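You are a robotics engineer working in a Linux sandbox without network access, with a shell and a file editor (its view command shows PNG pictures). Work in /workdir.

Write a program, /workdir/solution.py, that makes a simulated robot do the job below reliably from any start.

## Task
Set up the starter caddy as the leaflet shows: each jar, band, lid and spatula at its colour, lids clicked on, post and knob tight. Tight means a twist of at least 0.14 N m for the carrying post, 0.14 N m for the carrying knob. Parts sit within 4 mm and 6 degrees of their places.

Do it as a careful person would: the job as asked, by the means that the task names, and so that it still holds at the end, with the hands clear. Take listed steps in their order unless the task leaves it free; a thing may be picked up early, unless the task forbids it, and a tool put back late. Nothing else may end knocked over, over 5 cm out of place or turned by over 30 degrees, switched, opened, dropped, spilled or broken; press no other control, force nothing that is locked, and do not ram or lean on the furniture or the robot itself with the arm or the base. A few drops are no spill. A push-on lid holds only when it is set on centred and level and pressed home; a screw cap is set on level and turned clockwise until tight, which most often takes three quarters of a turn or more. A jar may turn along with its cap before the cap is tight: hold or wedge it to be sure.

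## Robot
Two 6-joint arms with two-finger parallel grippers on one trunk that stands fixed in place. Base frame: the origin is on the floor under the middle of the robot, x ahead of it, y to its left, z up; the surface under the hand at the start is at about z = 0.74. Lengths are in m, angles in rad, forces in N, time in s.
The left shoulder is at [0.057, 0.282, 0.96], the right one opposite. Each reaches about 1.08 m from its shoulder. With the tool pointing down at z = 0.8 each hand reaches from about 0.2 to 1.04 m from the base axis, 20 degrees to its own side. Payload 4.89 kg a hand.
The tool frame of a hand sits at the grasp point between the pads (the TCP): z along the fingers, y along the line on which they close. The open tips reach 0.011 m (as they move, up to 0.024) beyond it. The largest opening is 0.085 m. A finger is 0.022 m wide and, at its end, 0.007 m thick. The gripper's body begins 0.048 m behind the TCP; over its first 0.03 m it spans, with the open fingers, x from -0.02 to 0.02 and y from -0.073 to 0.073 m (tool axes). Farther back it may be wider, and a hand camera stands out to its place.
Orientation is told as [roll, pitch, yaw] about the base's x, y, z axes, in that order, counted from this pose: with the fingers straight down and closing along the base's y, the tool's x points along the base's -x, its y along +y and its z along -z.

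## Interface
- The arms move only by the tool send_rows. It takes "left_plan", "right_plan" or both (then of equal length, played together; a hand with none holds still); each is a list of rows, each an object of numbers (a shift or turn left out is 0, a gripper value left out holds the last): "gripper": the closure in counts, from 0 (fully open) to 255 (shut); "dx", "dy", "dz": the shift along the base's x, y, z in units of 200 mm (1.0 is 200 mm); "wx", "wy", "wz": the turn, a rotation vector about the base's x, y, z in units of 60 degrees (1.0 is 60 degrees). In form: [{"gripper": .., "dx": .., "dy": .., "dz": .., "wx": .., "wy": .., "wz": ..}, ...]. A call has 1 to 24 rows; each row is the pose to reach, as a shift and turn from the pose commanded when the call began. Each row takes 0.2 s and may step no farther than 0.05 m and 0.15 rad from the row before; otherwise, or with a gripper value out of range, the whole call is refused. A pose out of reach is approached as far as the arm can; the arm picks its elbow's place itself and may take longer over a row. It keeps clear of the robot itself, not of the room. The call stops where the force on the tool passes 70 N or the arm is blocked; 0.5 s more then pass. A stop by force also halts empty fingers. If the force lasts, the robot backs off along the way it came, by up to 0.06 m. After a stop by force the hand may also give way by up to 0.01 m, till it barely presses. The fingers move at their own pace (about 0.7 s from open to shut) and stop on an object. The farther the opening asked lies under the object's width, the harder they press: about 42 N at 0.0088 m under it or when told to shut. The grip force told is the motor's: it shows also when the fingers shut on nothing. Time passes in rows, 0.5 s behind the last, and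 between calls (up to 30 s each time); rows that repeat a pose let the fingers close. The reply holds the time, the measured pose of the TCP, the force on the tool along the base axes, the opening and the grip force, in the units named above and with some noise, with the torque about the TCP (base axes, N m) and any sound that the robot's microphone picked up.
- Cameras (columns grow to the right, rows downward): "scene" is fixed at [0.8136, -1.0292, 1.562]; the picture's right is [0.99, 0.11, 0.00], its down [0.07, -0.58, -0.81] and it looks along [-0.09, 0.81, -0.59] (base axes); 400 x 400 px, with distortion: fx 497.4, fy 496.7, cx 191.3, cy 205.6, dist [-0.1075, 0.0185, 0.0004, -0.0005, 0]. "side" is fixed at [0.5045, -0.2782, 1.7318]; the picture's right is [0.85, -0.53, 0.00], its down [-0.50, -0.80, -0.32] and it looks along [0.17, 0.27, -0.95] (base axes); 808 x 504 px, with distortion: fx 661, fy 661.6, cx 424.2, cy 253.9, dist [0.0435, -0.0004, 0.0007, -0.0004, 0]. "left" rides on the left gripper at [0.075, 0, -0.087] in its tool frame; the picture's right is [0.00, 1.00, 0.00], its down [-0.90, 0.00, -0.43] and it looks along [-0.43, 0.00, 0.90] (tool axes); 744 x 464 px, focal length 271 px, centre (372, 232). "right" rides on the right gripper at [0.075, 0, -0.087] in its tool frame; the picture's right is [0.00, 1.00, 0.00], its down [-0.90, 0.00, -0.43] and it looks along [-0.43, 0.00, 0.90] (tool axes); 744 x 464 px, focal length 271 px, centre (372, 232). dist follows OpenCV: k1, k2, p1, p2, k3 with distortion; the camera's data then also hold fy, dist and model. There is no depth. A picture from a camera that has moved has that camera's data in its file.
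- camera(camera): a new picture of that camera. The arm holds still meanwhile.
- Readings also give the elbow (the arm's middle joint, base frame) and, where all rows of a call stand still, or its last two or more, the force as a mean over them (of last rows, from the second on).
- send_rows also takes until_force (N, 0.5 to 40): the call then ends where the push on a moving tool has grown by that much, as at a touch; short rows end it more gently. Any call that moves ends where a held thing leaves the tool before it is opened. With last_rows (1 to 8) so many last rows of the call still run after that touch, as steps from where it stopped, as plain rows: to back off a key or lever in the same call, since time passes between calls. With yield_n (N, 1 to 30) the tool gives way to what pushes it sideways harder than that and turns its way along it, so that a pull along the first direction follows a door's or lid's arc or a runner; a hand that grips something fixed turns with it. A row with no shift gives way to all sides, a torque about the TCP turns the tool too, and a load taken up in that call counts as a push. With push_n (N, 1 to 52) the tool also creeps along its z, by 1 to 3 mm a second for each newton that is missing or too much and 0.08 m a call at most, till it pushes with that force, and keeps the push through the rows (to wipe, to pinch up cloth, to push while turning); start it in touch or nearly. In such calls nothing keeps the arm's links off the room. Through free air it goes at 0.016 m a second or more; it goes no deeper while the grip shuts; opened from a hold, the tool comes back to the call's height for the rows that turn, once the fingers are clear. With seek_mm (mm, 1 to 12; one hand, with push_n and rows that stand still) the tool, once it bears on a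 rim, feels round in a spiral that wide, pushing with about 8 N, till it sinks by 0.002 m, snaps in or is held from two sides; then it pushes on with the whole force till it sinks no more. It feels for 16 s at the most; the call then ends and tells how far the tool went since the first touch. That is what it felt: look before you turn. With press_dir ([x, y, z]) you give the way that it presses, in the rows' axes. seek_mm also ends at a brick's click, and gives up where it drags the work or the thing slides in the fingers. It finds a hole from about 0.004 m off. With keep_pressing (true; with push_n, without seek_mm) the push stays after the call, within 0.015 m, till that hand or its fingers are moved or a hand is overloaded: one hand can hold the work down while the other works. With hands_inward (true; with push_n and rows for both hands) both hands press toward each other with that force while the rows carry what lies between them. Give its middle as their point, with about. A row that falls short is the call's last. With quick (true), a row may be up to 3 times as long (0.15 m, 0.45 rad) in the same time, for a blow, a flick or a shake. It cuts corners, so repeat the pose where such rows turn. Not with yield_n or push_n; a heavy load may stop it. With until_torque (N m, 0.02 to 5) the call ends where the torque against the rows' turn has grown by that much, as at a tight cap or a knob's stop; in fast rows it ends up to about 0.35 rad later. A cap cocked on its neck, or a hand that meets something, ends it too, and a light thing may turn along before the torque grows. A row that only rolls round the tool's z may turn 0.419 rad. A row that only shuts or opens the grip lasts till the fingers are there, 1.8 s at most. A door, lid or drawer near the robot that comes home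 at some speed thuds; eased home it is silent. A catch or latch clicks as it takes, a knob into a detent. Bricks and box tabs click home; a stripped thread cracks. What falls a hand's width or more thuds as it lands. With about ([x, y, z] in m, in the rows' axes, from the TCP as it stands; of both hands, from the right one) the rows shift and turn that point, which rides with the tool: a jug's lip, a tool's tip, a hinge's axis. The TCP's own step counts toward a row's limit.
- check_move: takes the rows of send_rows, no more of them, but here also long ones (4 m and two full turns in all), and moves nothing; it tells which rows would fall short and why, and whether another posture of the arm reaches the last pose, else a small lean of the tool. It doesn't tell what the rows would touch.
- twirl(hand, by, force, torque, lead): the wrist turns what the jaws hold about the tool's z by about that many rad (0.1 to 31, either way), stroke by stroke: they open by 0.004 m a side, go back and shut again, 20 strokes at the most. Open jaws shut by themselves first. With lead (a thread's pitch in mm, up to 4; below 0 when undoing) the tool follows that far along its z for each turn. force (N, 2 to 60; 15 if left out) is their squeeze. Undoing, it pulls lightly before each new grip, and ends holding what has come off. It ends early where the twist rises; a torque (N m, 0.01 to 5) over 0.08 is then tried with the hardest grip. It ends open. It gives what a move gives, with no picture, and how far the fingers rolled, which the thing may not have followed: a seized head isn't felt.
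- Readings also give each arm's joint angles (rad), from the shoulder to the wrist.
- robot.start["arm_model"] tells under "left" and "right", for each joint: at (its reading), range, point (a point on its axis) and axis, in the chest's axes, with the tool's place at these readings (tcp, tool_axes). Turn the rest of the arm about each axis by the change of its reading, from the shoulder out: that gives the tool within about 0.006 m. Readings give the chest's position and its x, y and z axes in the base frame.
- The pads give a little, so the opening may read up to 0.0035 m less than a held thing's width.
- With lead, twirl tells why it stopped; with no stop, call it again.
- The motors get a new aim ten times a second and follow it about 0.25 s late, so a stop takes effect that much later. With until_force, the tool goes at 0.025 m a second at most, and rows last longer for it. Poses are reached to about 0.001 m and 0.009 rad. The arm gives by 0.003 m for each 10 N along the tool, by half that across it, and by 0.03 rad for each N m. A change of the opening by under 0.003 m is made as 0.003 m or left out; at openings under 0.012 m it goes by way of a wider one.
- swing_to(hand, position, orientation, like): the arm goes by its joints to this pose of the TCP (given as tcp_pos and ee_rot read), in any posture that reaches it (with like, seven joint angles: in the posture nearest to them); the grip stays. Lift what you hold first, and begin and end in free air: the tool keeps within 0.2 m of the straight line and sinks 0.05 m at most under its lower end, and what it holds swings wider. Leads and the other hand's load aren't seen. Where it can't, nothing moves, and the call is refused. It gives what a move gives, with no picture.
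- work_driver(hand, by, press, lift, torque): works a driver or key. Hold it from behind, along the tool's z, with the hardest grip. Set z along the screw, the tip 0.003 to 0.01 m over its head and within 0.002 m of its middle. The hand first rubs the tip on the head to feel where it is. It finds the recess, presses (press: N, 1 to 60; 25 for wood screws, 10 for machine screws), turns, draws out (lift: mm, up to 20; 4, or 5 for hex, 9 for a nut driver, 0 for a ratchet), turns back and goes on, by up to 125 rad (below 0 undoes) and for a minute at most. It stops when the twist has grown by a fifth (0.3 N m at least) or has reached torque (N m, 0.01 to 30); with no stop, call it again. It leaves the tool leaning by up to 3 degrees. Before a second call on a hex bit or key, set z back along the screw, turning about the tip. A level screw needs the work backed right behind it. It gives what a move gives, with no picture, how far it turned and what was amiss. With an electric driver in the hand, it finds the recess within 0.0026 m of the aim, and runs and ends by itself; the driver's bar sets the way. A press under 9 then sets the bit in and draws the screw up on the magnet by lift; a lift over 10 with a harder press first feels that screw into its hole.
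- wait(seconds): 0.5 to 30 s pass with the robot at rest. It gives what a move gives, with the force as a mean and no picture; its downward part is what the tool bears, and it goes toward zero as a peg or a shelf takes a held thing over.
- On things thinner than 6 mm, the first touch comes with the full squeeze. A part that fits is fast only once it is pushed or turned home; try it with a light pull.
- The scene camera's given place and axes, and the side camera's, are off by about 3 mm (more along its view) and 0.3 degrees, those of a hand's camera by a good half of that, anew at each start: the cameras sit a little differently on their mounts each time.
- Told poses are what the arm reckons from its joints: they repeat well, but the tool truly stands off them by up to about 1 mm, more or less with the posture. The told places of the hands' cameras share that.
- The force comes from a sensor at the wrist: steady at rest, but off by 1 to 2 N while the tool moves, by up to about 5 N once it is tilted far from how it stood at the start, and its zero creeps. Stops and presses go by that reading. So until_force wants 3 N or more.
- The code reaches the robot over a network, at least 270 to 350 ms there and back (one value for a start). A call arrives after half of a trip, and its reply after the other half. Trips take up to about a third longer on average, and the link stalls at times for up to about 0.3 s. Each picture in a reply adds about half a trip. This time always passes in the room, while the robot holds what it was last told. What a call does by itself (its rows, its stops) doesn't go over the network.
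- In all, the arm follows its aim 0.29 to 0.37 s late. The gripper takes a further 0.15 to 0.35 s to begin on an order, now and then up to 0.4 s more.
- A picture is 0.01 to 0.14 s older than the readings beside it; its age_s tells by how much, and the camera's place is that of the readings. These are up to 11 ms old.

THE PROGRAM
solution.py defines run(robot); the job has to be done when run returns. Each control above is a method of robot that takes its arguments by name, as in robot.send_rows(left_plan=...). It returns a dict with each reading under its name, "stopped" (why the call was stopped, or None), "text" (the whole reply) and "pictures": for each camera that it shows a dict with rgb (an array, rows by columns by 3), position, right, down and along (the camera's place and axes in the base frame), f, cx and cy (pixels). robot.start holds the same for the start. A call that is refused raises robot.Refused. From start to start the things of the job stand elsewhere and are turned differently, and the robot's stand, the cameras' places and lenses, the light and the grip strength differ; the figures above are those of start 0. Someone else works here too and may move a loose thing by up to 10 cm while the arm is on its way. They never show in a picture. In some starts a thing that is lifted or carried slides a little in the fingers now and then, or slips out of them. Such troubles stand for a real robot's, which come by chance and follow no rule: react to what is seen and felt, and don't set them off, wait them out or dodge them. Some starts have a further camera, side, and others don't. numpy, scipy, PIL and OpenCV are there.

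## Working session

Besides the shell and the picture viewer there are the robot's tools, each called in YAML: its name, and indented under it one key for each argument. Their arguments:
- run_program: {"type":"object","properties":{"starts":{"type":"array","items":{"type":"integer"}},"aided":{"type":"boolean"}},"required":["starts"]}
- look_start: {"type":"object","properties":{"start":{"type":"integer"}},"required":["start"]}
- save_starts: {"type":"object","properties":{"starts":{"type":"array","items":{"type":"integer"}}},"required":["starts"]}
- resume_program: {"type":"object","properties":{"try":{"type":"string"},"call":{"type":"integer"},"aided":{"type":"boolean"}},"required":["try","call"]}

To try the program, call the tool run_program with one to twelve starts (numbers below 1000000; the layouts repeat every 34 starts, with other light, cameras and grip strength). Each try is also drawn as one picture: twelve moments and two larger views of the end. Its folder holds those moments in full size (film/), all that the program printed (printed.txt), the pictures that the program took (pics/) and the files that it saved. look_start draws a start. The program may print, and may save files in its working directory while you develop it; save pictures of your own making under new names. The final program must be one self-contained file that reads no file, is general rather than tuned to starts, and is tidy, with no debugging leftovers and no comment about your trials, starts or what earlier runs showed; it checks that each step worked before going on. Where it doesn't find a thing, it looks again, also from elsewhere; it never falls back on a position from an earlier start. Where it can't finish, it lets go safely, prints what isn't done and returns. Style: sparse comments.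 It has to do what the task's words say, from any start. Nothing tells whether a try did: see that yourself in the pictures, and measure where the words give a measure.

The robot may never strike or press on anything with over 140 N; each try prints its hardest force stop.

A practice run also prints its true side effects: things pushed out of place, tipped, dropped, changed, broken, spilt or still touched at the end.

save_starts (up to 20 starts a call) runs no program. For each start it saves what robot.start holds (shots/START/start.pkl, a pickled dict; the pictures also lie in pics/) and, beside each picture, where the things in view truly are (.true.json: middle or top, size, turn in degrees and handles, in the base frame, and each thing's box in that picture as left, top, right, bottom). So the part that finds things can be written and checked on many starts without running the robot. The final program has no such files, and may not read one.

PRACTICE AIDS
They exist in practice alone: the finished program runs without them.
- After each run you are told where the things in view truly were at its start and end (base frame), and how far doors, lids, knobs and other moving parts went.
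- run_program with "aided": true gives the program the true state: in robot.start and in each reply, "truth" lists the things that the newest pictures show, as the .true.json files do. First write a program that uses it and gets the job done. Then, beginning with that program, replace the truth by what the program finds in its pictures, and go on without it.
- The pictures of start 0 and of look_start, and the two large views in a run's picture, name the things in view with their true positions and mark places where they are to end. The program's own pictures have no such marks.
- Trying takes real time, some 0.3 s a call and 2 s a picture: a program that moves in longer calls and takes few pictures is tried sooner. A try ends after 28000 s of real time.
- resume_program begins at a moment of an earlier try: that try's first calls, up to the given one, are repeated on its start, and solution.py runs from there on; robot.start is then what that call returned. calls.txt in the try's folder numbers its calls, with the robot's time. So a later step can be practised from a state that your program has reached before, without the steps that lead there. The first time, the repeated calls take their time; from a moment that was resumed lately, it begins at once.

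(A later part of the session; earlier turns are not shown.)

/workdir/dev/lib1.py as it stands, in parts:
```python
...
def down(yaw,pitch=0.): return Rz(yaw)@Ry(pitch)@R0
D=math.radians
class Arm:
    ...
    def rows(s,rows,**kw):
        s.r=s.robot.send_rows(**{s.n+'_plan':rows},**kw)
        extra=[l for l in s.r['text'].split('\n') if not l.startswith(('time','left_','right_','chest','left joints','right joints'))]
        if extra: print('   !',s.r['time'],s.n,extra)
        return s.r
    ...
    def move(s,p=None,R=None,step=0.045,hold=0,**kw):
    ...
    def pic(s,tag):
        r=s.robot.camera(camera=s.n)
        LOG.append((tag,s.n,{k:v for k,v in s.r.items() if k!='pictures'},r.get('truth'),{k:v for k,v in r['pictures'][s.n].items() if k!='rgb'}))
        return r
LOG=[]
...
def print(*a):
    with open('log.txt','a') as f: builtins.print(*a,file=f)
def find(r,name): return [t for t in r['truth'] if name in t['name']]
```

View /tmp/a.png

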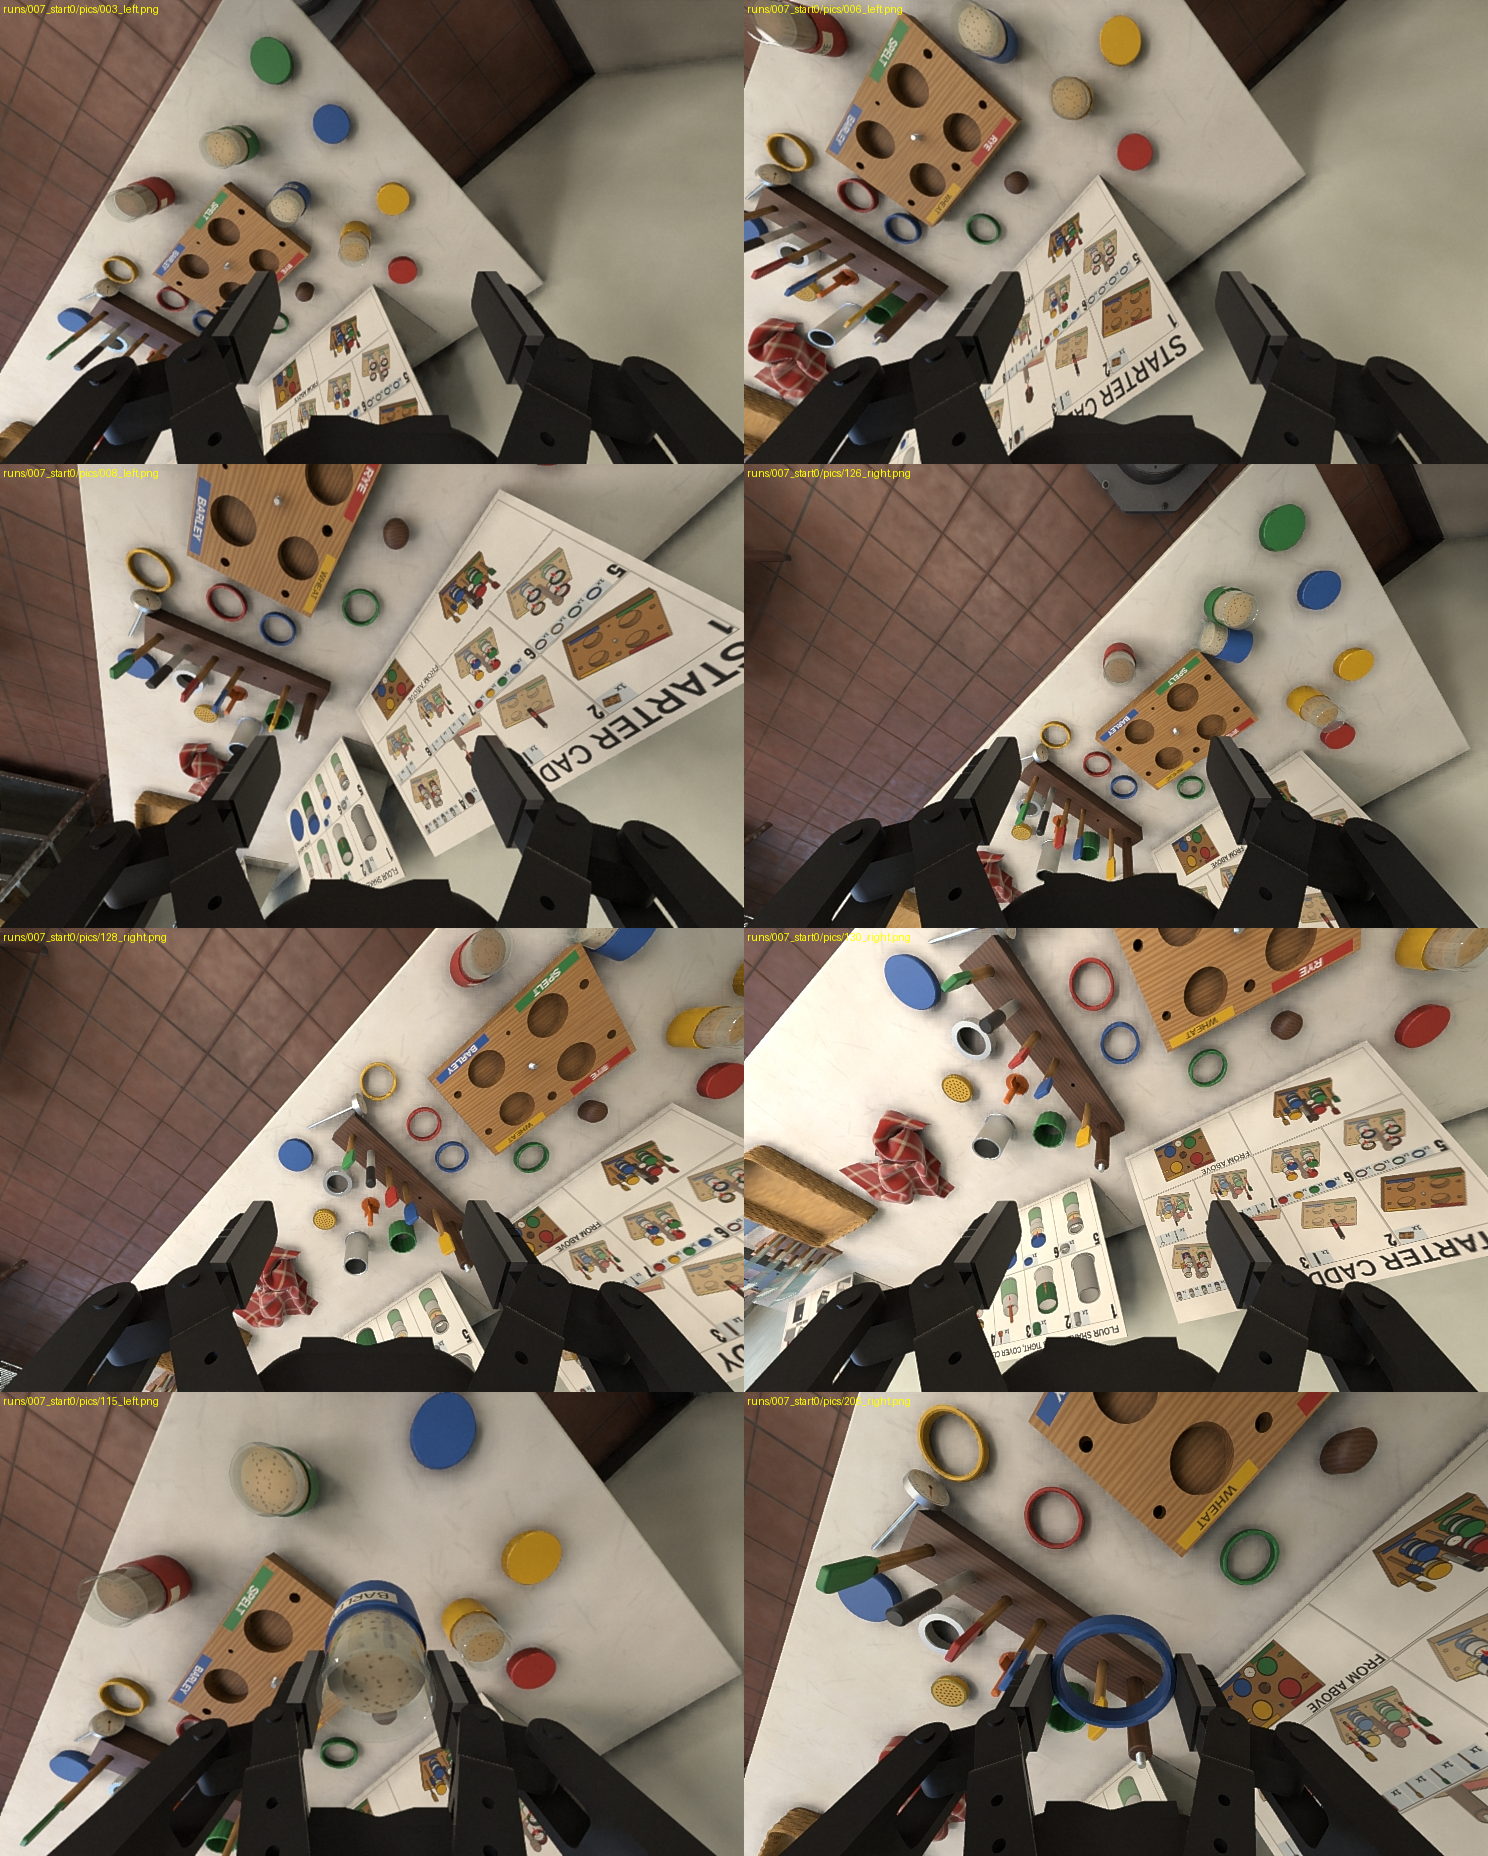

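```bash
cd /workdir; cat dev/lib1.py > solution.py; cat >> solution.py <<'EOF'
def run(robot):
    try: go(robot)
    finally: pickle.dump(LOG,open('log.pkl','wb'))
def go(robot):
    L=Arm(robot,'left'); A=Arm(robot,'right')
    park={'left':([0.42,0.42,1.1],down(0)),'right':([0.42,-0.45,1.1],down(0))}
    A.move(*park['right'])
    b=find(robot.start,'caddy base')[0]; bc=np.array(b['centre'][:2])
    for H,sg in ((L,1),(A,-1)):
        for p,yaw,pit in ([((0.48,0.25,1.1),0,0),((0.70,0.28,1.1),0,0),((0.76,0.08,1.1),-15,-15)] if sg>0 else [((0.48,-0.12,1.1),0,0),((0.70,-0.25,1.1),0,0),((0.80,-0.12,1.1),15,-15)]):
            H.move(p,down(D(yaw),D(pit))); H.pic('survey')
        phi=math.atan2(bc[1]-0.42*sg,bc[0]-0.06)
        H.move([*bc,1.0],down(phi))
        for yaw,z in ((-120,0.98),(-40,0.92),(40,0.98),(120,0.92)):
            p,R=np.array([*bc,z]),down(phi+D(yaw))
            H.move(p,R); H.pic('calib')
        H.move([*bc,1.0],down(phi))
        if sg>0: H.move(*park[H.n])
    if b['yaw'] in (-141,14):
        H.move([*bc,0.92],down(0))
        for key,unit,n in (('dx',0.0003/0.2,10),('dz',-0.0003/0.2,10),('dy',0.0003/0.2,10),('wy',0.003/D(60),10),('wy',-0.003/D(60),6)):
            print(key)
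            for k in range(n):
                r=H.rows([{key:unit}]); print(r['right_tcp_pos'],r['right_ee_rot'],r['right_joint angles'])
EOF
```

```text
(no output)
```

run_program:
  starts: [3,4,7,11,15,17,28,29,32,42]
  aided: true

```text
start 3: the program ran to its end; ended at 64 s after 34 calls; force stops 0; side effects: none; picture: runs/008_start3/film.png
truly, at the start (base frame, m): caddy base middle [0.661, 0.011, 0.76], turned -45.0 degrees; rye starter jar middle [0.455, -0.007, 0.779], turned 16.0 degrees; level band middle [0.736, -0.195, 0.746], turned -58.0 degrees; jar spatula middle [0.841, -0.22, 0.812], turned -45.0 degrees; wheat starter jar middle [0.616, 0.234, 0.779], turned -145.0 degrees; level band middle [0.631, -0.162, 0.746], turned -22.0 degrees; jar spatula middle [0.93, -0.131, 0.812], turned -45.0 degrees; spelt starter jar middle [0.477, 0.092, 0.779], turned -41.0 degrees; level band middle [0.858, 0.018, 0.746], turned 17.0 degrees; jar spatula middle [0.781, -0.279, 0.812], turned -45.0 degrees; barley starter jar middle [0.544, 0.2, 0.779], turned -45.0 degrees; level band middle [0.816, -0.095, 0.746], turned 11.0 degrees; jar spatula middle [0.87, -0.19, 0.812], turned -45.0 degrees; long thermometer middle [1.035, -0.125, 0.75], turned 111.0 degrees; marker pen middle [0.811, -0.249, 0.81], turned -45.0 degrees; jar lid middle [0.593, 0.361, 0.748], turned 86.0 degrees
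truly, at the end (base frame, m): caddy base middle [0.661, 0.011, 0.76], turned -45.0 degrees; rye starter jar middle [0.455, -0.007, 0.779], turned 16.0 degrees; level band middle [0.736, -0.195, 0.746], turned -58.0 degrees; jar spatula middle [0.841, -0.22, 0.812], turned -45.0 degrees; wheat starter jar middle [0.616, 0.234, 0.779], turned -145.0 degrees; level band middle [0.631, -0.162, 0.746], turned -22.0 degrees; jar spatula middle [0.93, -0.131, 0.812], turned -45.0 degrees; spelt starter jar middle [0.477, 0.092, 0.779], turned -41.0 degrees; level band middle [0.858, 0.018, 0.746], turned 17.0 degrees; jar spatula middle [0.781, -0.279, 0.812], turned -45.0 degrees; barley starter jar middle [0.544, 0.2, 0.779], turned -45.0 degrees; level band middle [0.816, -0.095, 0.746], turned 11.0 degrees; jar spatula middle [0.87, -0.19, 0.812], turned -45.0 degrees; long thermometer middle [1.035, -0.125, 0.75], turned 111.0 degrees; marker pen middle [0.811, -0.249, 0.81], turned -45.0 degrees; jar lid middle [0.593, 0.361, 0.748], turned 86.0 degrees

start 4: the program ran to its end; ended at 64 s after 34 calls; force stops 0; side effects: none; picture: runs/008_start4/film.png
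truly, at the start (base frame, m): caddy base middle [0.661, 0.011, 0.76], turned -45.0 degrees; rye starter jar middle [0.537, -0.073, 0.779], turned 135.0 degrees; level band middle [0.762, -0.169, 0.746], turned 50.0 degrees; jar spatula middle [0.873, -0.196, 0.812], turned -48.0 degrees; wheat starter jar middle [0.718, 0.167, 0.779], turned 120.0 degrees; level band middle [0.666, -0.23, 0.746], turned 116.0 degrees; jar spatula middle [0.967, -0.111, 0.812], turned -48.0 degrees; spelt starter jar middle [0.447, 0.05, 0.779], turned -65.0 degrees; level band middle [0.901, -0.043, 0.746], turned -99.0 degrees; jar spatula middle [0.811, -0.252, 0.812], turned -48.0 degrees; barley starter jar middle [0.582, 0.18, 0.779], turned -70.0 degrees; level band middle [0.819, -0.095, 0.746], turned -72.0 degrees; jar spatula middle [0.904, -0.167, 0.812], turned -48.0 degrees; long thermometer middle [0.8, 0.075, 0.75], turned 14.0 degrees; marker pen middle [0.842, -0.224, 0.81], turned -48.0 degrees; jar lid middle [0.6, 0.324, 0.748], turned 142.0 degrees
truly, at the end (base frame, m): caddy base middle [0.661, 0.011, 0.76], turned -45.0 degrees; rye starter jar middle [0.537, -0.073, 0.779], turned 135.0 degrees; level band middle [0.762, -0.169, 0.746], turned 50.0 degrees; jar spatula middle [0.873, -0.196, 0.812], turned -48.0 degrees; wheat starter jar middle [0.718, 0.167, 0.779], turned 120.0 degrees; level band middle [0.666, -0.23, 0.746], turned 116.0 degrees; jar spatula middle [0.967, -0.111, 0.812], turned -48.0 degrees; spelt starter jar middle [0.447, 0.05, 0.779], turned -65.0 degrees; level band middle [0.901, -0.043, 0.746], turned -99.0 degrees; jar spatula middle [0.811, -0.252, 0.812], turned -48.0 degrees; barley starter jar middle [0.582, 0.18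, 0.779], turned -70.0 degrees; level band middle [0.819, -0.095, 0.746], turned -72.0 degrees; jar spatula middle [0.904, -0.167, 0.812], turned -48.0 degrees; long thermometer middle [0.8, 0.075, 0.75], turned 14.0 degrees; marker pen middle [0.842, -0.224, 0.81], turned -48.0 degrees; jar lid middle [0.6, 0.324, 0.748], turned 142.0 degrees

start 7: the program ran to its end; ended at 122 s after 81 calls; force stops 0; side effects: none; picture: runs/008_start7/film.png
truly, at the start (base frame, m): caddy base middle [0.521, 0.078, 0.76], turned -141.0 degrees; rye starter jar middle [0.369, 0.166, 0.779], turned 45.0 degrees; level band middle [0.721, -0.039, 0.746], turned -41.0 degrees; jar spatula middle [0.821, -0.08, 0.812], turned -43.0 degrees; wheat starter jar middle [0.587, 0.37, 0.779], turned 63.0 degrees; level band middle [0.597, -0.088, 0.746], turned 131.0 degrees; jar spatula middle [0.907, 0.013, 0.812], turned -43.0 degrees; spelt starter jar middle [0.438, 0.211, 0.779], turned 176.0 degrees; level band middle [0.84, 0.128, 0.746], turned 142.0 degrees; jar spatula middle [0.764, -0.142, 0.812], turned -43.0 degrees; barley starter jar middle [0.631, 0.281, 0.779], turned 0.0 degrees; level band middle [0.75, 0.074, 0.746], turned -35.0 degrees; jar spatula middle [0.85, -0.049, 0.812], turned -43.0 degrees; long thermometer middle [0.695, -0.197, 0.75], turned -120.0 degrees; marker pen middle [0.793, -0.111, 0.81], turned -43.0 degrees; jar lid middle [0.547, 0.453, 0.748], turned 108.0 degrees
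truly, at the end (base frame, m): caddy base middle [0.521, 0.078, 0.76], turned -141.0 degrees; rye starter jar middle [0.369, 0.166, 0.779], turned 45.0 degrees; level band middle [0.721, -0.039, 0.746], turned -41.0 degrees; jar spatula middle [0.821, -0.08, 0.812], turned -43.0 degrees; wheat starter jar middle [0.587, 0.37, 0.779], turned 63.0 degrees; level band middle [0.597, -0.088, 0.746], turned 131.0 degrees; jar spatula middle [0.907, 0.013, 0.812], turned -43.0 degrees; spelt starter jar middle [0.438, 0.211, 0.779], turned 176.0 degrees; level band middle [0.84, 0.128, 0.746], turned 142.0 degrees; jar spatula middle [0.764, -0.142, 0.812], turned -43.0 degrees; barley starter jar middle [0.631, 0.281, 0.779], turned 0.0 degrees; level band middle [0.75, 0.074, 0.746], turned -35.0 degrees; jar spatula middle [0.85, -0.049, 0.812], turned -43.0 degrees; long thermometer middle [0.695, -0.197, 0.75], turned -120.0 degrees; marker pen middle [0.793, -0.111, 0.81], turned -43.0 degrees; jar lid middle [0.547, 0.453, 0.748], turned 108.0 degrees

start 11: the program ran to its end; ended at 64 s after 34 calls; force stops 0; side effects: none; picture: runs/008_start11/film.png
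truly, at the start (base frame, m): caddy base middle [0.773, 0.042, 0.76], turned -85.0 degrees; rye starter jar middle [0.608, 0.12, 0.779], turned 131.0 degrees; level band middle [0.691, -0.164, 0.746], turned -98.0 degrees; jar spatula middle [0.663, -0.263, 0.812], turned -88.0 degrees; wheat starter jar middle [0.92, 0.194, 0.779], turned 9.0 degrees; level band middle [0.606, -0.022, 0.746], turned -143.0 degrees; jar spatula middle [0.789, -0.259, 0.812], turned -88.0 degrees; spelt starter jar middle [0.626, 0.217, 0.779], turned 20.0 degrees; level band middle [0.909, -0.142, 0.746], turned -81.0 degrees; jar spatula middle [0.579, -0.265, 0.812], turned -88.0 degrees; barley starter jar middle [0.831, 0.226, 0.779], turned 71.0 degrees; level band middle [0.819, -0.173, 0.746], turned -111.0 degrees; jar spatula middle [0.705, -0.262, 0.812], turned -88.0 degrees; long thermometer middle [0.938, -0.029, 0.75], turned 164.0 degrees; marker pen middle [0.621, -0.264, 0.81], turned -88.0 degrees; jar lid middle [0.939, 0.284, 0.748], turned 129.0 degrees
truly, at the end (base frame, m): caddy base middle [0.773, 0.042, 0.76], turned -85.0 degrees; rye starter jar middle [0.608, 0.12, 0.779], turned 131.0 degrees; level band middle [0.691, -0.164, 0.746], turned -98.0 degrees; jar spatula middle [0.663, -0.263, 0.812], turned -88.0 degrees; wheat starter jar middle [0.92, 0.194, 0.779], turned 9.0 degrees; level band middle [0.606, -0.022, 0.746], turned -143.0 degrees; jar spatula middle [0.789, -0.259, 0.812], turned -88.0 degrees; spelt starter jar middle [0.626, 0.217, 0.779], turned 20.0 degrees; level band middle [0.909, -0.142, 0.746], turned -81.0 degrees; jar spatula middle [0.579, -0.265, 0.812], turned -88.0 degrees; barley starter jar middle [0.831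, 0.226, 0.779], turned 71.0 degrees; level band middle [0.819, -0.173, 0.746], turned -111.0 degrees; jar spatula middle [0.705, -0.262, 0.812], turned -88.0 degrees; long thermometer middle [0.938, -0.029, 0.75], turned 164.0 degrees; marker pen middle [0.621, -0.264, 0.81], turned -88.0 degrees; jar lid middle [0.939, 0.284, 0.748], turned 129.0 degrees

start 15: the program ran to its end; ended at 65 s after 34 calls; force stops 0; side effects: none; picture: runs/008_start15/film.png
truly, at the start (base frame, m): caddy base middle [0.602, -0.018, 0.76], turned -47.0 degrees; rye starter jar middle [0.399, -0.032, 0.779], turned 157.0 degrees; level band middle [0.715, -0.217, 0.746], turned -68.0 degrees; jar spatula middle [0.799, -0.276, 0.812], turned -41.0 degrees; wheat starter jar middle [0.683, 0.203, 0.779], turned 165.0 degrees; level band middle [0.632, -0.288, 0.746], turned 26.0 degrees; jar spatula middle [0.882, -0.18, 0.812], turned -41.0 degrees; spelt starter jar middle [0.452, 0.07, 0.779], turned -45.0 degrees; level band middle [0.874, -0.044, 0.746], turned -147.0 degrees; jar spatula middle [0.745, -0.339, 0.812], turned -41.0 degrees; barley starter jar middle [0.572, 0.192, 0.779], turned -39.0 degrees; level band middle [0.76, -0.104, 0.746], turned -47.0 degrees; jar spatula middle [0.827, -0.244, 0.812], turned -41.0 degrees; long thermometer middle [1.038, -0.035, 0.75], turned -7.0 degrees; marker pen middle [0.772, -0.307, 0.81], turned -41.0 degrees; jar lid middle [0.604, 0.299, 0.748], turned -128.0 degrees
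truly, at the end (base frame, m): caddy base middle [0.602, -0.018, 0.76], turned -47.0 degrees; rye starter jar middle [0.399, -0.032, 0.779], turned 157.0 degrees; level band middle [0.715, -0.217, 0.746], turned -68.0 degrees; jar spatula middle [0.799, -0.276, 0.812], turned -41.0 degrees; wheat starter jar middle [0.683, 0.203, 0.779], turned 165.0 degrees; level band middle [0.632, -0.288, 0.746], turned 26.0 degrees; jar spatula middle [0.882, -0.18, 0.812], turned -41.0 degrees; spelt starter jar middle [0.452, 0.07, 0.779], turned -45.0 degrees; level band middle [0.874, -0.044, 0.746], turned -147.0 degrees; jar spatula middle [0.745, -0.339, 0.812], turned -41.0 degrees; barley starter jar middle [0.572, 0.192, 0.779], turned -39.0 degrees; level band middle [0.76, -0.104, 0.746], turned -47.0 degrees; jar spatula middle [0.827, -0.244, 0.812], turned -41.0 degrees; long thermometer middle [1.038, -0.035, 0.75], turned -7.0 degrees; marker pen middle [0.772, -0.307, 0.81], turned -41.0 degrees; jar lid middle [0.604, 0.299, 0.748], turned -128.0 degrees

start 17: the program ran to its end; ended at 64 s after 34 calls; force stops 0; side effects: none; picture: runs/008_start17/film.png
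truly, at the start (base frame, m): caddy base middle [0.646, 0.11, 0.76], turned 40.0 degrees; rye starter jar middle [0.437, 0.132, 0.779], turned 140.0 degrees; level band middle [0.743, -0.06, 0.746], turned -53.0 degrees; jar spatula middle [0.868, -0.049, 0.812], turned -47.0 degrees; wheat starter jar middle [0.615, 0.397, 0.779], turned -168.0 degrees; level band middle [0.698, -0.125, 0.746], turned 45.0 degrees; jar spatula middle [0.96, 0.038, 0.812], turned -47.0 degrees; spelt starter jar middle [0.479, 0.253, 0.779], turned -49.0 degrees; level band middle [0.888, 0.138, 0.746], turned -127.0 degrees; jar spatula middle [0.807, -0.107, 0.812], turned -47.0 degrees; barley starter jar middle [0.696, 0.332, 0.779], turned -59.0 degrees; level band middle [0.814, 0.039, 0.746], turned -56.0 degrees; jar spatula middle [0.899, -0.02, 0.812], turned -47.0 degrees; long thermometer middle [0.837, 0.199, 0.75], turned 151.0 degrees; marker pen middle [0.838, -0.078, 0.81], turned -47.0 degrees; jar lid middle [0.553, 0.47, 0.748], turned -164.0 degrees
truly, at the end (base frame, m): caddy base middle [0.646, 0.11, 0.76], turned 40.0 degrees; rye starter jar middle [0.437, 0.132, 0.779], turned 140.0 degrees; level band middle [0.743, -0.06, 0.746], turned -53.0 degrees; jar spatula middle [0.868, -0.049, 0.812], turned -47.0 degrees; wheat starter jar middle [0.615, 0.397, 0.779], turned -168.0 degrees; level band middle [0.698, -0.125, 0.746], turned 45.0 degrees; jar spatula middle [0.96, 0.038, 0.812], turned -47.0 degrees; spelt starter jar middle [0.479, 0.253, 0.779], turned -49.0 degrees; level band middle [0.888, 0.138, 0.746], turned -127.0 degrees; jar spatula middle [0.807, -0.107, 0.812], turned -47.0 degrees; barley starter jar middle [0.696, 0.332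, 0.779], turned -59.0 degrees; level band middle [0.814, 0.039, 0.746], turned -56.0 degrees; jar spatula middle [0.899, -0.02, 0.812], turned -47.0 degrees; long thermometer middle [0.837, 0.199, 0.75], turned 151.0 degrees; marker pen middle [0.838, -0.078, 0.81], turned -47.0 degrees; jar lid middle [0.553, 0.47, 0.748], turned -164.0 degrees

start 28: the program ran to its end; ended at 65 s after 34 calls; force stops 0; side effects: none; picture: runs/008_start28/film.png
truly, at the start (base frame, m): caddy base middle [0.626, 0.046, 0.76], turned -45.0 degrees; rye starter jar middle [0.406, 0.049, 0.779], turned -2.0 degrees; level band middle [0.556, -0.131, 0.746], turned 126.0 degrees; jar spatula middle [0.766, -0.199, 0.812], turned -44.0 degrees; wheat starter jar middle [0.69, 0.2, 0.779], turned 137.0 degrees; level band middle [0.627, -0.188, 0.746], turned 21.0 degrees; jar spatula middle [0.854, -0.109, 0.812], turned -44.0 degrees; spelt starter jar middle [0.456, 0.127, 0.779], turned 48.0 degrees; level band middle [0.855, 0.049, 0.746], turned -134.0 degrees; jar spatula middle [0.707, -0.259, 0.812], turned -44.0 degrees; barley starter jar middle [0.549, 0.218, 0.779], turned -1.0 degrees; level band middle [0.778, -0.047, 0.746], turned -32.0 degrees; jar spatula middle [0.795, -0.169, 0.812], turned -44.0 degrees; long thermometer middle [0.827, 0.064, 0.755], turned -106.0 degrees; marker pen middle [0.736, -0.229, 0.81], turned -44.0 degrees; jar lid middle [0.54, 0.357, 0.748], turned -170.0 degrees
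truly, at the end (base frame, m): caddy base middle [0.626, 0.046, 0.76], turned -45.0 degrees; rye starter jar middle [0.406, 0.049, 0.779], turned -2.0 degrees; level band middle [0.556, -0.131, 0.746], turned 126.0 degrees; jar spatula middle [0.766, -0.199, 0.812], turned -44.0 degrees; wheat starter jar middle [0.69, 0.2, 0.779], turned 137.0 degrees; level band middle [0.627, -0.188, 0.746], turned 21.0 degrees; jar spatula middle [0.854, -0.109, 0.812], turned -44.0 degrees; spelt starter jar middle [0.456, 0.127, 0.779], turned 48.0 degrees; level band middle [0.855, 0.049, 0.746], turned -134.0 degrees; jar spatula middle [0.707, -0.259, 0.812], turned -44.0 degrees; barley starter jar middle [0.549, 0.218, 0.779], turned -1.0 degrees; level band middle [0.778, -0.047, 0.746], turned -32.0 degrees; jar spatula middle [0.795, -0.169, 0.812], turned -44.0 degrees; long thermometer middle [0.827, 0.064, 0.755], turned -106.0 degrees; marker pen middle [0.736, -0.229, 0.81], turned -44.0 degrees; jar lid middle [0.54, 0.357, 0.748], turned -170.0 degrees

start 29: the program ran to its end; ended at 121 s after 81 calls; force stops 0; side effects: none; picture: runs/008_start29/film.png
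truly, at the start (base frame, m): caddy base middle [0.762, -0.038, 0.76], turned 14.0 degrees; rye starter jar middle [0.609, 0.122, 0.779], turned -84.0 degrees; level band middle [0.705, -0.235, 0.746], turned -103.0 degrees; jar spatula middle [0.735, -0.334, 0.812], turned -92.0 degrees; wheat starter jar middle [0.893, 0.138, 0.779], turned -155.0 degrees; level band middle [0.589, -0.214, 0.746], turned -121.0 degrees; jar spatula middle [0.86, -0.337, 0.812], turned -92.0 degrees; spelt starter jar middle [0.716, 0.139, 0.779], turned -104.0 degrees; level band middle [0.889, -0.226, 0.746], turned -83.0 degrees; jar spatula middle [0.651, -0.331, 0.812], turned -92.0 degrees; barley starter jar middle [0.797, 0.144, 0.779], turned -86.0 degrees; level band middle [0.794, -0.235, 0.746], turned -160.0 degrees; jar spatula middle [0.776, -0.335, 0.812], turned -92.0 degrees; long thermometer middle [0.818, -0.334, 0.801], turned -92.0 degrees; marker pen middle [0.693, -0.333, 0.81], turned -92.0 degrees; jar lid middle [0.928, 0.25, 0.748], turned -151.0 degrees
truly, at the end (base frame, m): caddy base middle [0.762, -0.038, 0.76], turned 14.0 degrees; rye starter jar middle [0.609, 0.122, 0.779], turned -84.0 degrees; level band middle [0.705, -0.235, 0.746], turned -103.0 degrees; jar spatula middle [0.735, -0.334, 0.812], turned -92.0 degrees; wheat starter jar middle [0.893, 0.138, 0.779], turned -155.0 degrees; level band middle [0.589, -0.214, 0.746], turned -121.0 degrees; jar spatula middle [0.86, -0.337, 0.812], turned -92.0 degrees; spelt starter jar middle [0.716, 0.139, 0.779], turned -104.0 degrees; level band middle [0.889, -0.226, 0.746], turned -83.0 degrees; jar spatula middle [0.651, -0.331, 0.812], turned -92.0 degrees; barley starter jar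 middle [0.797, 0.144, 0.779], turned -86.0 degrees; level band middle [0.794, -0.235, 0.746], turned -160.0 degrees; jar spatula middle [0.776, -0.335, 0.812], turned -92.0 degrees; long thermometer middle [0.818, -0.334, 0.801], turned -92.0 degrees; marker pen middle [0.693, -0.333, 0.81], turned -92.0 degrees; jar lid middle [0.928, 0.25, 0.748], turned -151.0 degrees

start 32: the program ran to its end; ended at 67 s after 34 calls; force stops 0; side effects: none; picture: runs/008_start32/film.png
truly, at the start (base frame, m): caddy base middle [0.775, 0.04, 0.76], turned -90.0 degrees; rye starter jar middle [0.629, 0.239, 0.779], turned -154.0 degrees; level band middle [0.707, -0.126, 0.746], turned -97.0 degrees; jar spatula middle [0.752, -0.262, 0.812], turned -88.0 degrees; wheat starter jar middle [0.92, 0.183, 0.779], turned 160.0 degrees; level band middle [0.618, -0.032, 0.746], turned -153.0 degrees; jar spatula middle [0.878, -0.258, 0.812], turned -88.0 degrees; spelt starter jar middle [0.627, 0.14, 0.779], turned -86.0 degrees; level band middle [0.912, -0.126, 0.746], turned -101.0 degrees; jar spatula middle [0.668, -0.265, 0.812], turned -88.0 degrees; barley starter jar middle [0.771, 0.232, 0.779], turned -100.0 degrees; level band middle [0.92, -0.043, 0.746], turned -83.0 degrees; jar spatula middle [0.794, -0.261, 0.812], turned -88.0 degrees; long thermometer middle [0.721, -0.193, 0.75], turned -90.0 degrees; marker pen middle [0.71, -0.264, 0.81], turned -88.0 degrees; jar lid middle [0.991, 0.326, 0.748], turned 151.0 degrees
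truly, at the end (base frame, m): caddy base middle [0.775, 0.04, 0.76], turned -90.0 degrees; rye starter jar middle [0.629, 0.239, 0.779], turned -154.0 degrees; level band middle [0.707, -0.126, 0.746], turned -97.0 degrees; jar spatula middle [0.752, -0.262, 0.812], turned -88.0 degrees; wheat starter jar middle [0.92, 0.183, 0.779], turned 160.0 degrees; level band middle [0.618, -0.032, 0.746], turned -153.0 degrees; jar spatula middle [0.878, -0.258, 0.812], turned -88.0 degrees; spelt starter jar middle [0.627, 0.14, 0.779], turned -86.0 degrees; level band middle [0.912, -0.126, 0.746], turned -101.0 degrees; jar spatula middle [0.668, -0.265, 0.812], turned -88.0 degrees; barley starter jar middle [0.771, 0.232, 0.779], turned -100.0 degrees; level band middle [0.92, -0.043, 0.746], turned -83.0 degrees; jar spatula middle [0.794, -0.261, 0.812], turned -88.0 degrees; long thermometer middle [0.721, -0.193, 0.75], turned -90.0 degrees; marker pen middle [0.71, -0.264, 0.81], turned -88.0 degrees; jar lid middle [0.991, 0.326, 0.748], turned 151.0 degrees

start 42: the program ran to its end; ended at 67 s after 34 calls; force stops 0; side effects: none; picture: runs/008_start42/film.png
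truly, at the start (base frame, m): caddy base middle [0.611, -0.041, 0.76], turned -135.0 degrees; rye starter jar middle [0.411, 0.04, 0.779], turned 18.0 degrees; level band middle [0.752, -0.162, 0.746], turned -142.0 degrees; jar spatula middle [0.831, -0.223, 0.812], turned -42.0 degrees; wheat starter jar middle [0.703, 0.138, 0.779], turned -2.0 degrees; level band middle [0.668, -0.242, 0.746], turned -51.0 degrees; jar spatula middle [0.916, -0.13, 0.812], turned -42.0 degrees; spelt starter jar middle [0.486, 0.101, 0.779], turned -33.0 degrees; level band middle [0.827, 0.01, 0.746], turned 161.0 degrees; jar spatula middle [0.774, -0.285, 0.812], turned -42.0 degrees; barley starter jar middle [0.58, 0.165, 0.779], turned -34.0 degrees; level band middle [0.781, -0.073, 0.746], turned -53.0 degrees; jar spatula middle [0.859, -0.192, 0.812], turned -42.0 degrees; long thermometer middle [1.028, -0.04, 0.75], turned 47.0 degrees; marker pen middle [0.802, -0.254, 0.81], turned -42.0 degrees; jar lid middle [0.592, 0.308, 0.748], turned -100.0 degrees
truly, at the end (base frame, m): caddy base middle [0.611, -0.041, 0.76], turned -135.0 degrees; rye starter jar middle [0.411, 0.04, 0.779], turned 18.0 degrees; level band middle [0.752, -0.162, 0.746], turned -142.0 degrees; jar spatula middle [0.831, -0.223, 0.812], turned -42.0 degrees; wheat starter jar middle [0.703, 0.138, 0.779], turned -2.0 degrees; level band middle [0.668, -0.242, 0.746], turned -51.0 degrees; jar spatula middle [0.916, -0.13, 0.812], turned -42.0 degrees; spelt starter jar middle [0.486, 0.101, 0.779], turned -33.0 degrees; level band middle [0.827, 0.01, 0.746], turned 161.0 degrees; jar spatula middle [0.774, -0.285, 0.812], turned -42.0 degrees; barley starter jar middle [0.58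, 0.165, 0.779], turned -34.0 degrees; level band middle [0.781, -0.073, 0.746], turned -53.0 degrees; jar spatula middle [0.859, -0.192, 0.812], turned -42.0 degrees; long thermometer middle [1.028, -0.04, 0.75], turned 47.0 degrees; marker pen middle [0.802, -0.254, 0.81], turned -42.0 degrees; jar lid middle [0.592, 0.308, 0.748], turned -100.0 degrees
```

```bash
cd /workdir; ls runs; cat runs/*start7/log.txt
```

```text
003_start0
004_start2
005_start12
007_start0
008_start11
008_start15
008_start17
008_start28
008_start29
008_start3
008_start32
008_start4
008_start42
008_start7
dx
[0.5206, 0.0783, 0.9204] [-0.002, -0.002, 0.002] [0.627, 0.518, 0.0, 1.492, 2.011, 1.573, 0.625]
[0.5221, 0.078, 0.9203] [-0.002, -0.002, 0.002] [0.625, 0.52, 0.0, 1.489, 2.009, 1.573, 0.623]
[0.522, 0.078, 0.9204] [-0.002, -0.002, 0.002] [0.625, 0.52, 0.0, 1.489, 2.009, 1.573, 0.623]
[0.522, 0.078, 0.9204] [-0.002, -0.002, 0.002] [0.625, 0.52, 0.0, 1.489, 2.009, 1.573, 0.623]
[0.522, 0.078, 0.9204] [-0.002, -0.002, 0.002] [0.625, 0.52, 0.0, 1.489, 2.009, 1.573, 0.623]
[0.5227, 0.0787, 0.9204] [-0.002, -0.002, 0.002] [0.625, 0.522, 0.0, 1.485, 2.007, 1.573, 0.623]
[0.5236, 0.0778, 0.9204] [-0.002, -0.002, 0.002] [0.623, 0.522, 0.0, 1.487, 2.009, 1.573, 0.623]
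[0.5235, 0.0779, 0.9204] [-0.002, -0.002, 0.002] [0.623, 0.522, 0.0, 1.487, 2.009, 1.573, 0.623]
[0.5235, 0.0779, 0.9204] [-0.002, -0.002, 0.002] [0.623, 0.522, 0.0, 1.487, 2.009, 1.573, 0.623]
[0.5243, 0.0785, 0.9207] [-0.002, -0.002, 0.002] [0.623, 0.524, 0.0, 1.484, 2.007, 1.573, 0.623]
dz
[0.5241, 0.0783, 0.9194] [-0.002, -0.002, 0.002] [0.623, 0.525, 0.0, 1.484, 2.009, 1.573, 0.623]
[0.5241, 0.0783, 0.9194] [-0.002, -0.002, 0.002] [0.623, 0.525, 0.0, 1.484, 2.009, 1.573, 0.623]
[0.5241, 0.0783, 0.9194] [-0.002, -0.002, 0.002] [0.623, 0.525, 0.0, 1.484, 2.009, 1.573, 0.623]
[0.5241, 0.0783, 0.9194] [-0.002, -0.002, 0.002] [0.623, 0.525, 0.0, 1.484, 2.009, 1.573, 0.623]
[0.5242, 0.0785, 0.9184] [-0.002, -0.002, 0.002] [0.623, 0.525, 0.0, 1.485, 2.011, 1.573, 0.623]
[0.5242, 0.0785, 0.9185] [-0.002, -0.002, 0.002] [0.623, 0.525, 0.0, 1.485, 2.011, 1.573, 0.623]
[0.5242, 0.0785, 0.9185] [-0.002, -0.002, 0.002] [0.623, 0.525, 0.0, 1.485, 2.011, 1.573, 0.623]
[0.5242, 0.0785, 0.9173] [-0.002, -0.002, 0.002] [0.623, 0.527, 0.0, 1.487, 2.014, 1.573, 0.623]
[0.5241, 0.0785, 0.9174] [-0.002, -0.002, 0.002] [0.623, 0.527, 0.0, 1.487, 2.014, 1.573, 0.623]
[0.5241, 0.0785, 0.9174] [-0.002, -0.002, 0.002] [0.623, 0.527, 0.0, 1.487, 2.014, 1.573, 0.623]
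dy
[0.5241, 0.0785, 0.9174] [-0.002, -0.002, 0.002] [0.623, 0.527, 0.0, 1.487, 2.014, 1.573, 0.623]
[0.5241, 0.0785, 0.9174] [-0.002, -0.002, 0.002] [0.623, 0.527, 0.0, 1.487, 2.014, 1.573, 0.623]
[0.5241, 0.0785, 0.9174] [-0.002, -0.002, 0.002] [0.623, 0.527, 0.0, 1.487, 2.014, 1.573, 0.623]
[0.5236, 0.0794, 0.9177] [-0.002, -0.002, 0.002] [0.625, 0.527, 0.0, 1.485, 2.012, 1.573, 0.625]
[0.5236, 0.0794, 0.9177] [-0.002, -0.002, 0.002] [0.625, 0.527, 0.0, 1.485, 2.012, 1.573, 0.623]
[0.5242, 0.08, 0.9174] [-0.002, -0.002, 0.002] [0.625, 0.529, 0.0, 1.482, 2.012, 1.573, 0.625]
[0.5242, 0.08, 0.9174] [-0.002, -0.002, 0.002] [0.625, 0.529, 0.0, 1.482, 2.012, 1.573, 0.625]
[0.5237, 0.0806, 0.9175] [-0.002, -0.002, 0.002] [0.627, 0.529, 0.0, 1.482, 2.012, 1.573, 0.625]
[0.5237, 0.0806, 0.9175] [-0.002, -0.002, 0.002] [0.627, 0.529, 0.0, 1.482, 2.012, 1.573, 0.625]
[0.5237, 0.0806, 0.9175] [-0.002, -0.002, 0.002] [0.627, 0.529, 0.0, 1.482, 2.012, 1.573, 0.625]
wy
[0.5237, 0.0806, 0.9175] [-0.002, -0.002, 0.002] [0.627, 0.529, 0.0, 1.482, 2.012, 1.573, 0.625]
[0.5238, 0.0805, 0.9175] [0.0, 0.01, 0.002] [0.623, 0.532, 0.0, 1.475, 1.998, 1.564, 0.623]
[0.5238, 0.0806, 0.9175] [0.0, 0.01, 0.002] [0.623, 0.532, 0.0, 1.475, 1.998, 1.564, 0.623]
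[0.5238, 0.0806, 0.9175] [0.0, 0.01, 0.002] [0.623, 0.532, 0.0, 1.475, 1.998, 1.564, 0.623]
[0.5238, 0.0806, 0.9175] [0.0, 0.01, 0.002] [0.623, 0.532, 0.0, 1.475, 1.998, 1.564, 0.623]
[0.5239, 0.0804, 0.9175] [0.002, 0.024, 0.002] [0.62, 0.536, 0.0, 1.468, 1.984, 1.557, 0.62]
[0.5239, 0.0805, 0.9175] [0.002, 0.022, 0.002] [0.621, 0.536, 0.0, 1.466, 1.984, 1.557, 0.62]
[0.5239, 0.0805, 0.9175] [0.002, 0.022, 0.002] [0.621, 0.536, 0.0, 1.466, 1.984, 1.557, 0.62]
[0.5239, 0.0805, 0.9175] [0.002, 0.022, 0.002] [0.621, 0.536, 0.0, 1.466, 1.984, 1.557, 0.62]
[0.5241, 0.0806, 0.9176] [-0.004, 0.03, 0.002] [0.621, 0.539, 0.0, 1.457, 1.97, 1.557, 0.62]
wy
[0.524, 0.0806, 0.9175] [-0.004, 0.03, 0.002] [0.621, 0.539, 0.0, 1.457, 1.97, 1.557, 0.62]
[0.5239, 0.0805, 0.9174] [0.002, 0.025, 0.002] [0.621, 0.536, 0.0, 1.468, 1.984, 1.557, 0.62]
[0.5239, 0.0805, 0.9175] [0.002, 0.023, 0.002] [0.621, 0.536, 0.0, 1.468, 1.984, 1.557, 0.62]
[0.5239, 0.0805, 0.9175] [0.002, 0.023, 0.002] [0.621, 0.536, 0.0, 1.468, 1.984, 1.557, 0.62]
[0.5239, 0.0805, 0.9175] [0.002, 0.023, 0.002] [0.621, 0.536, 0.0, 1.468, 1.984, 1.557, 0.62]
[0.5238, 0.0806, 0.9176] [0.0, 0.011, 0.002] [0.623, 0.532, 0.0, 1.475, 1.998, 1.564, 0.623]
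```

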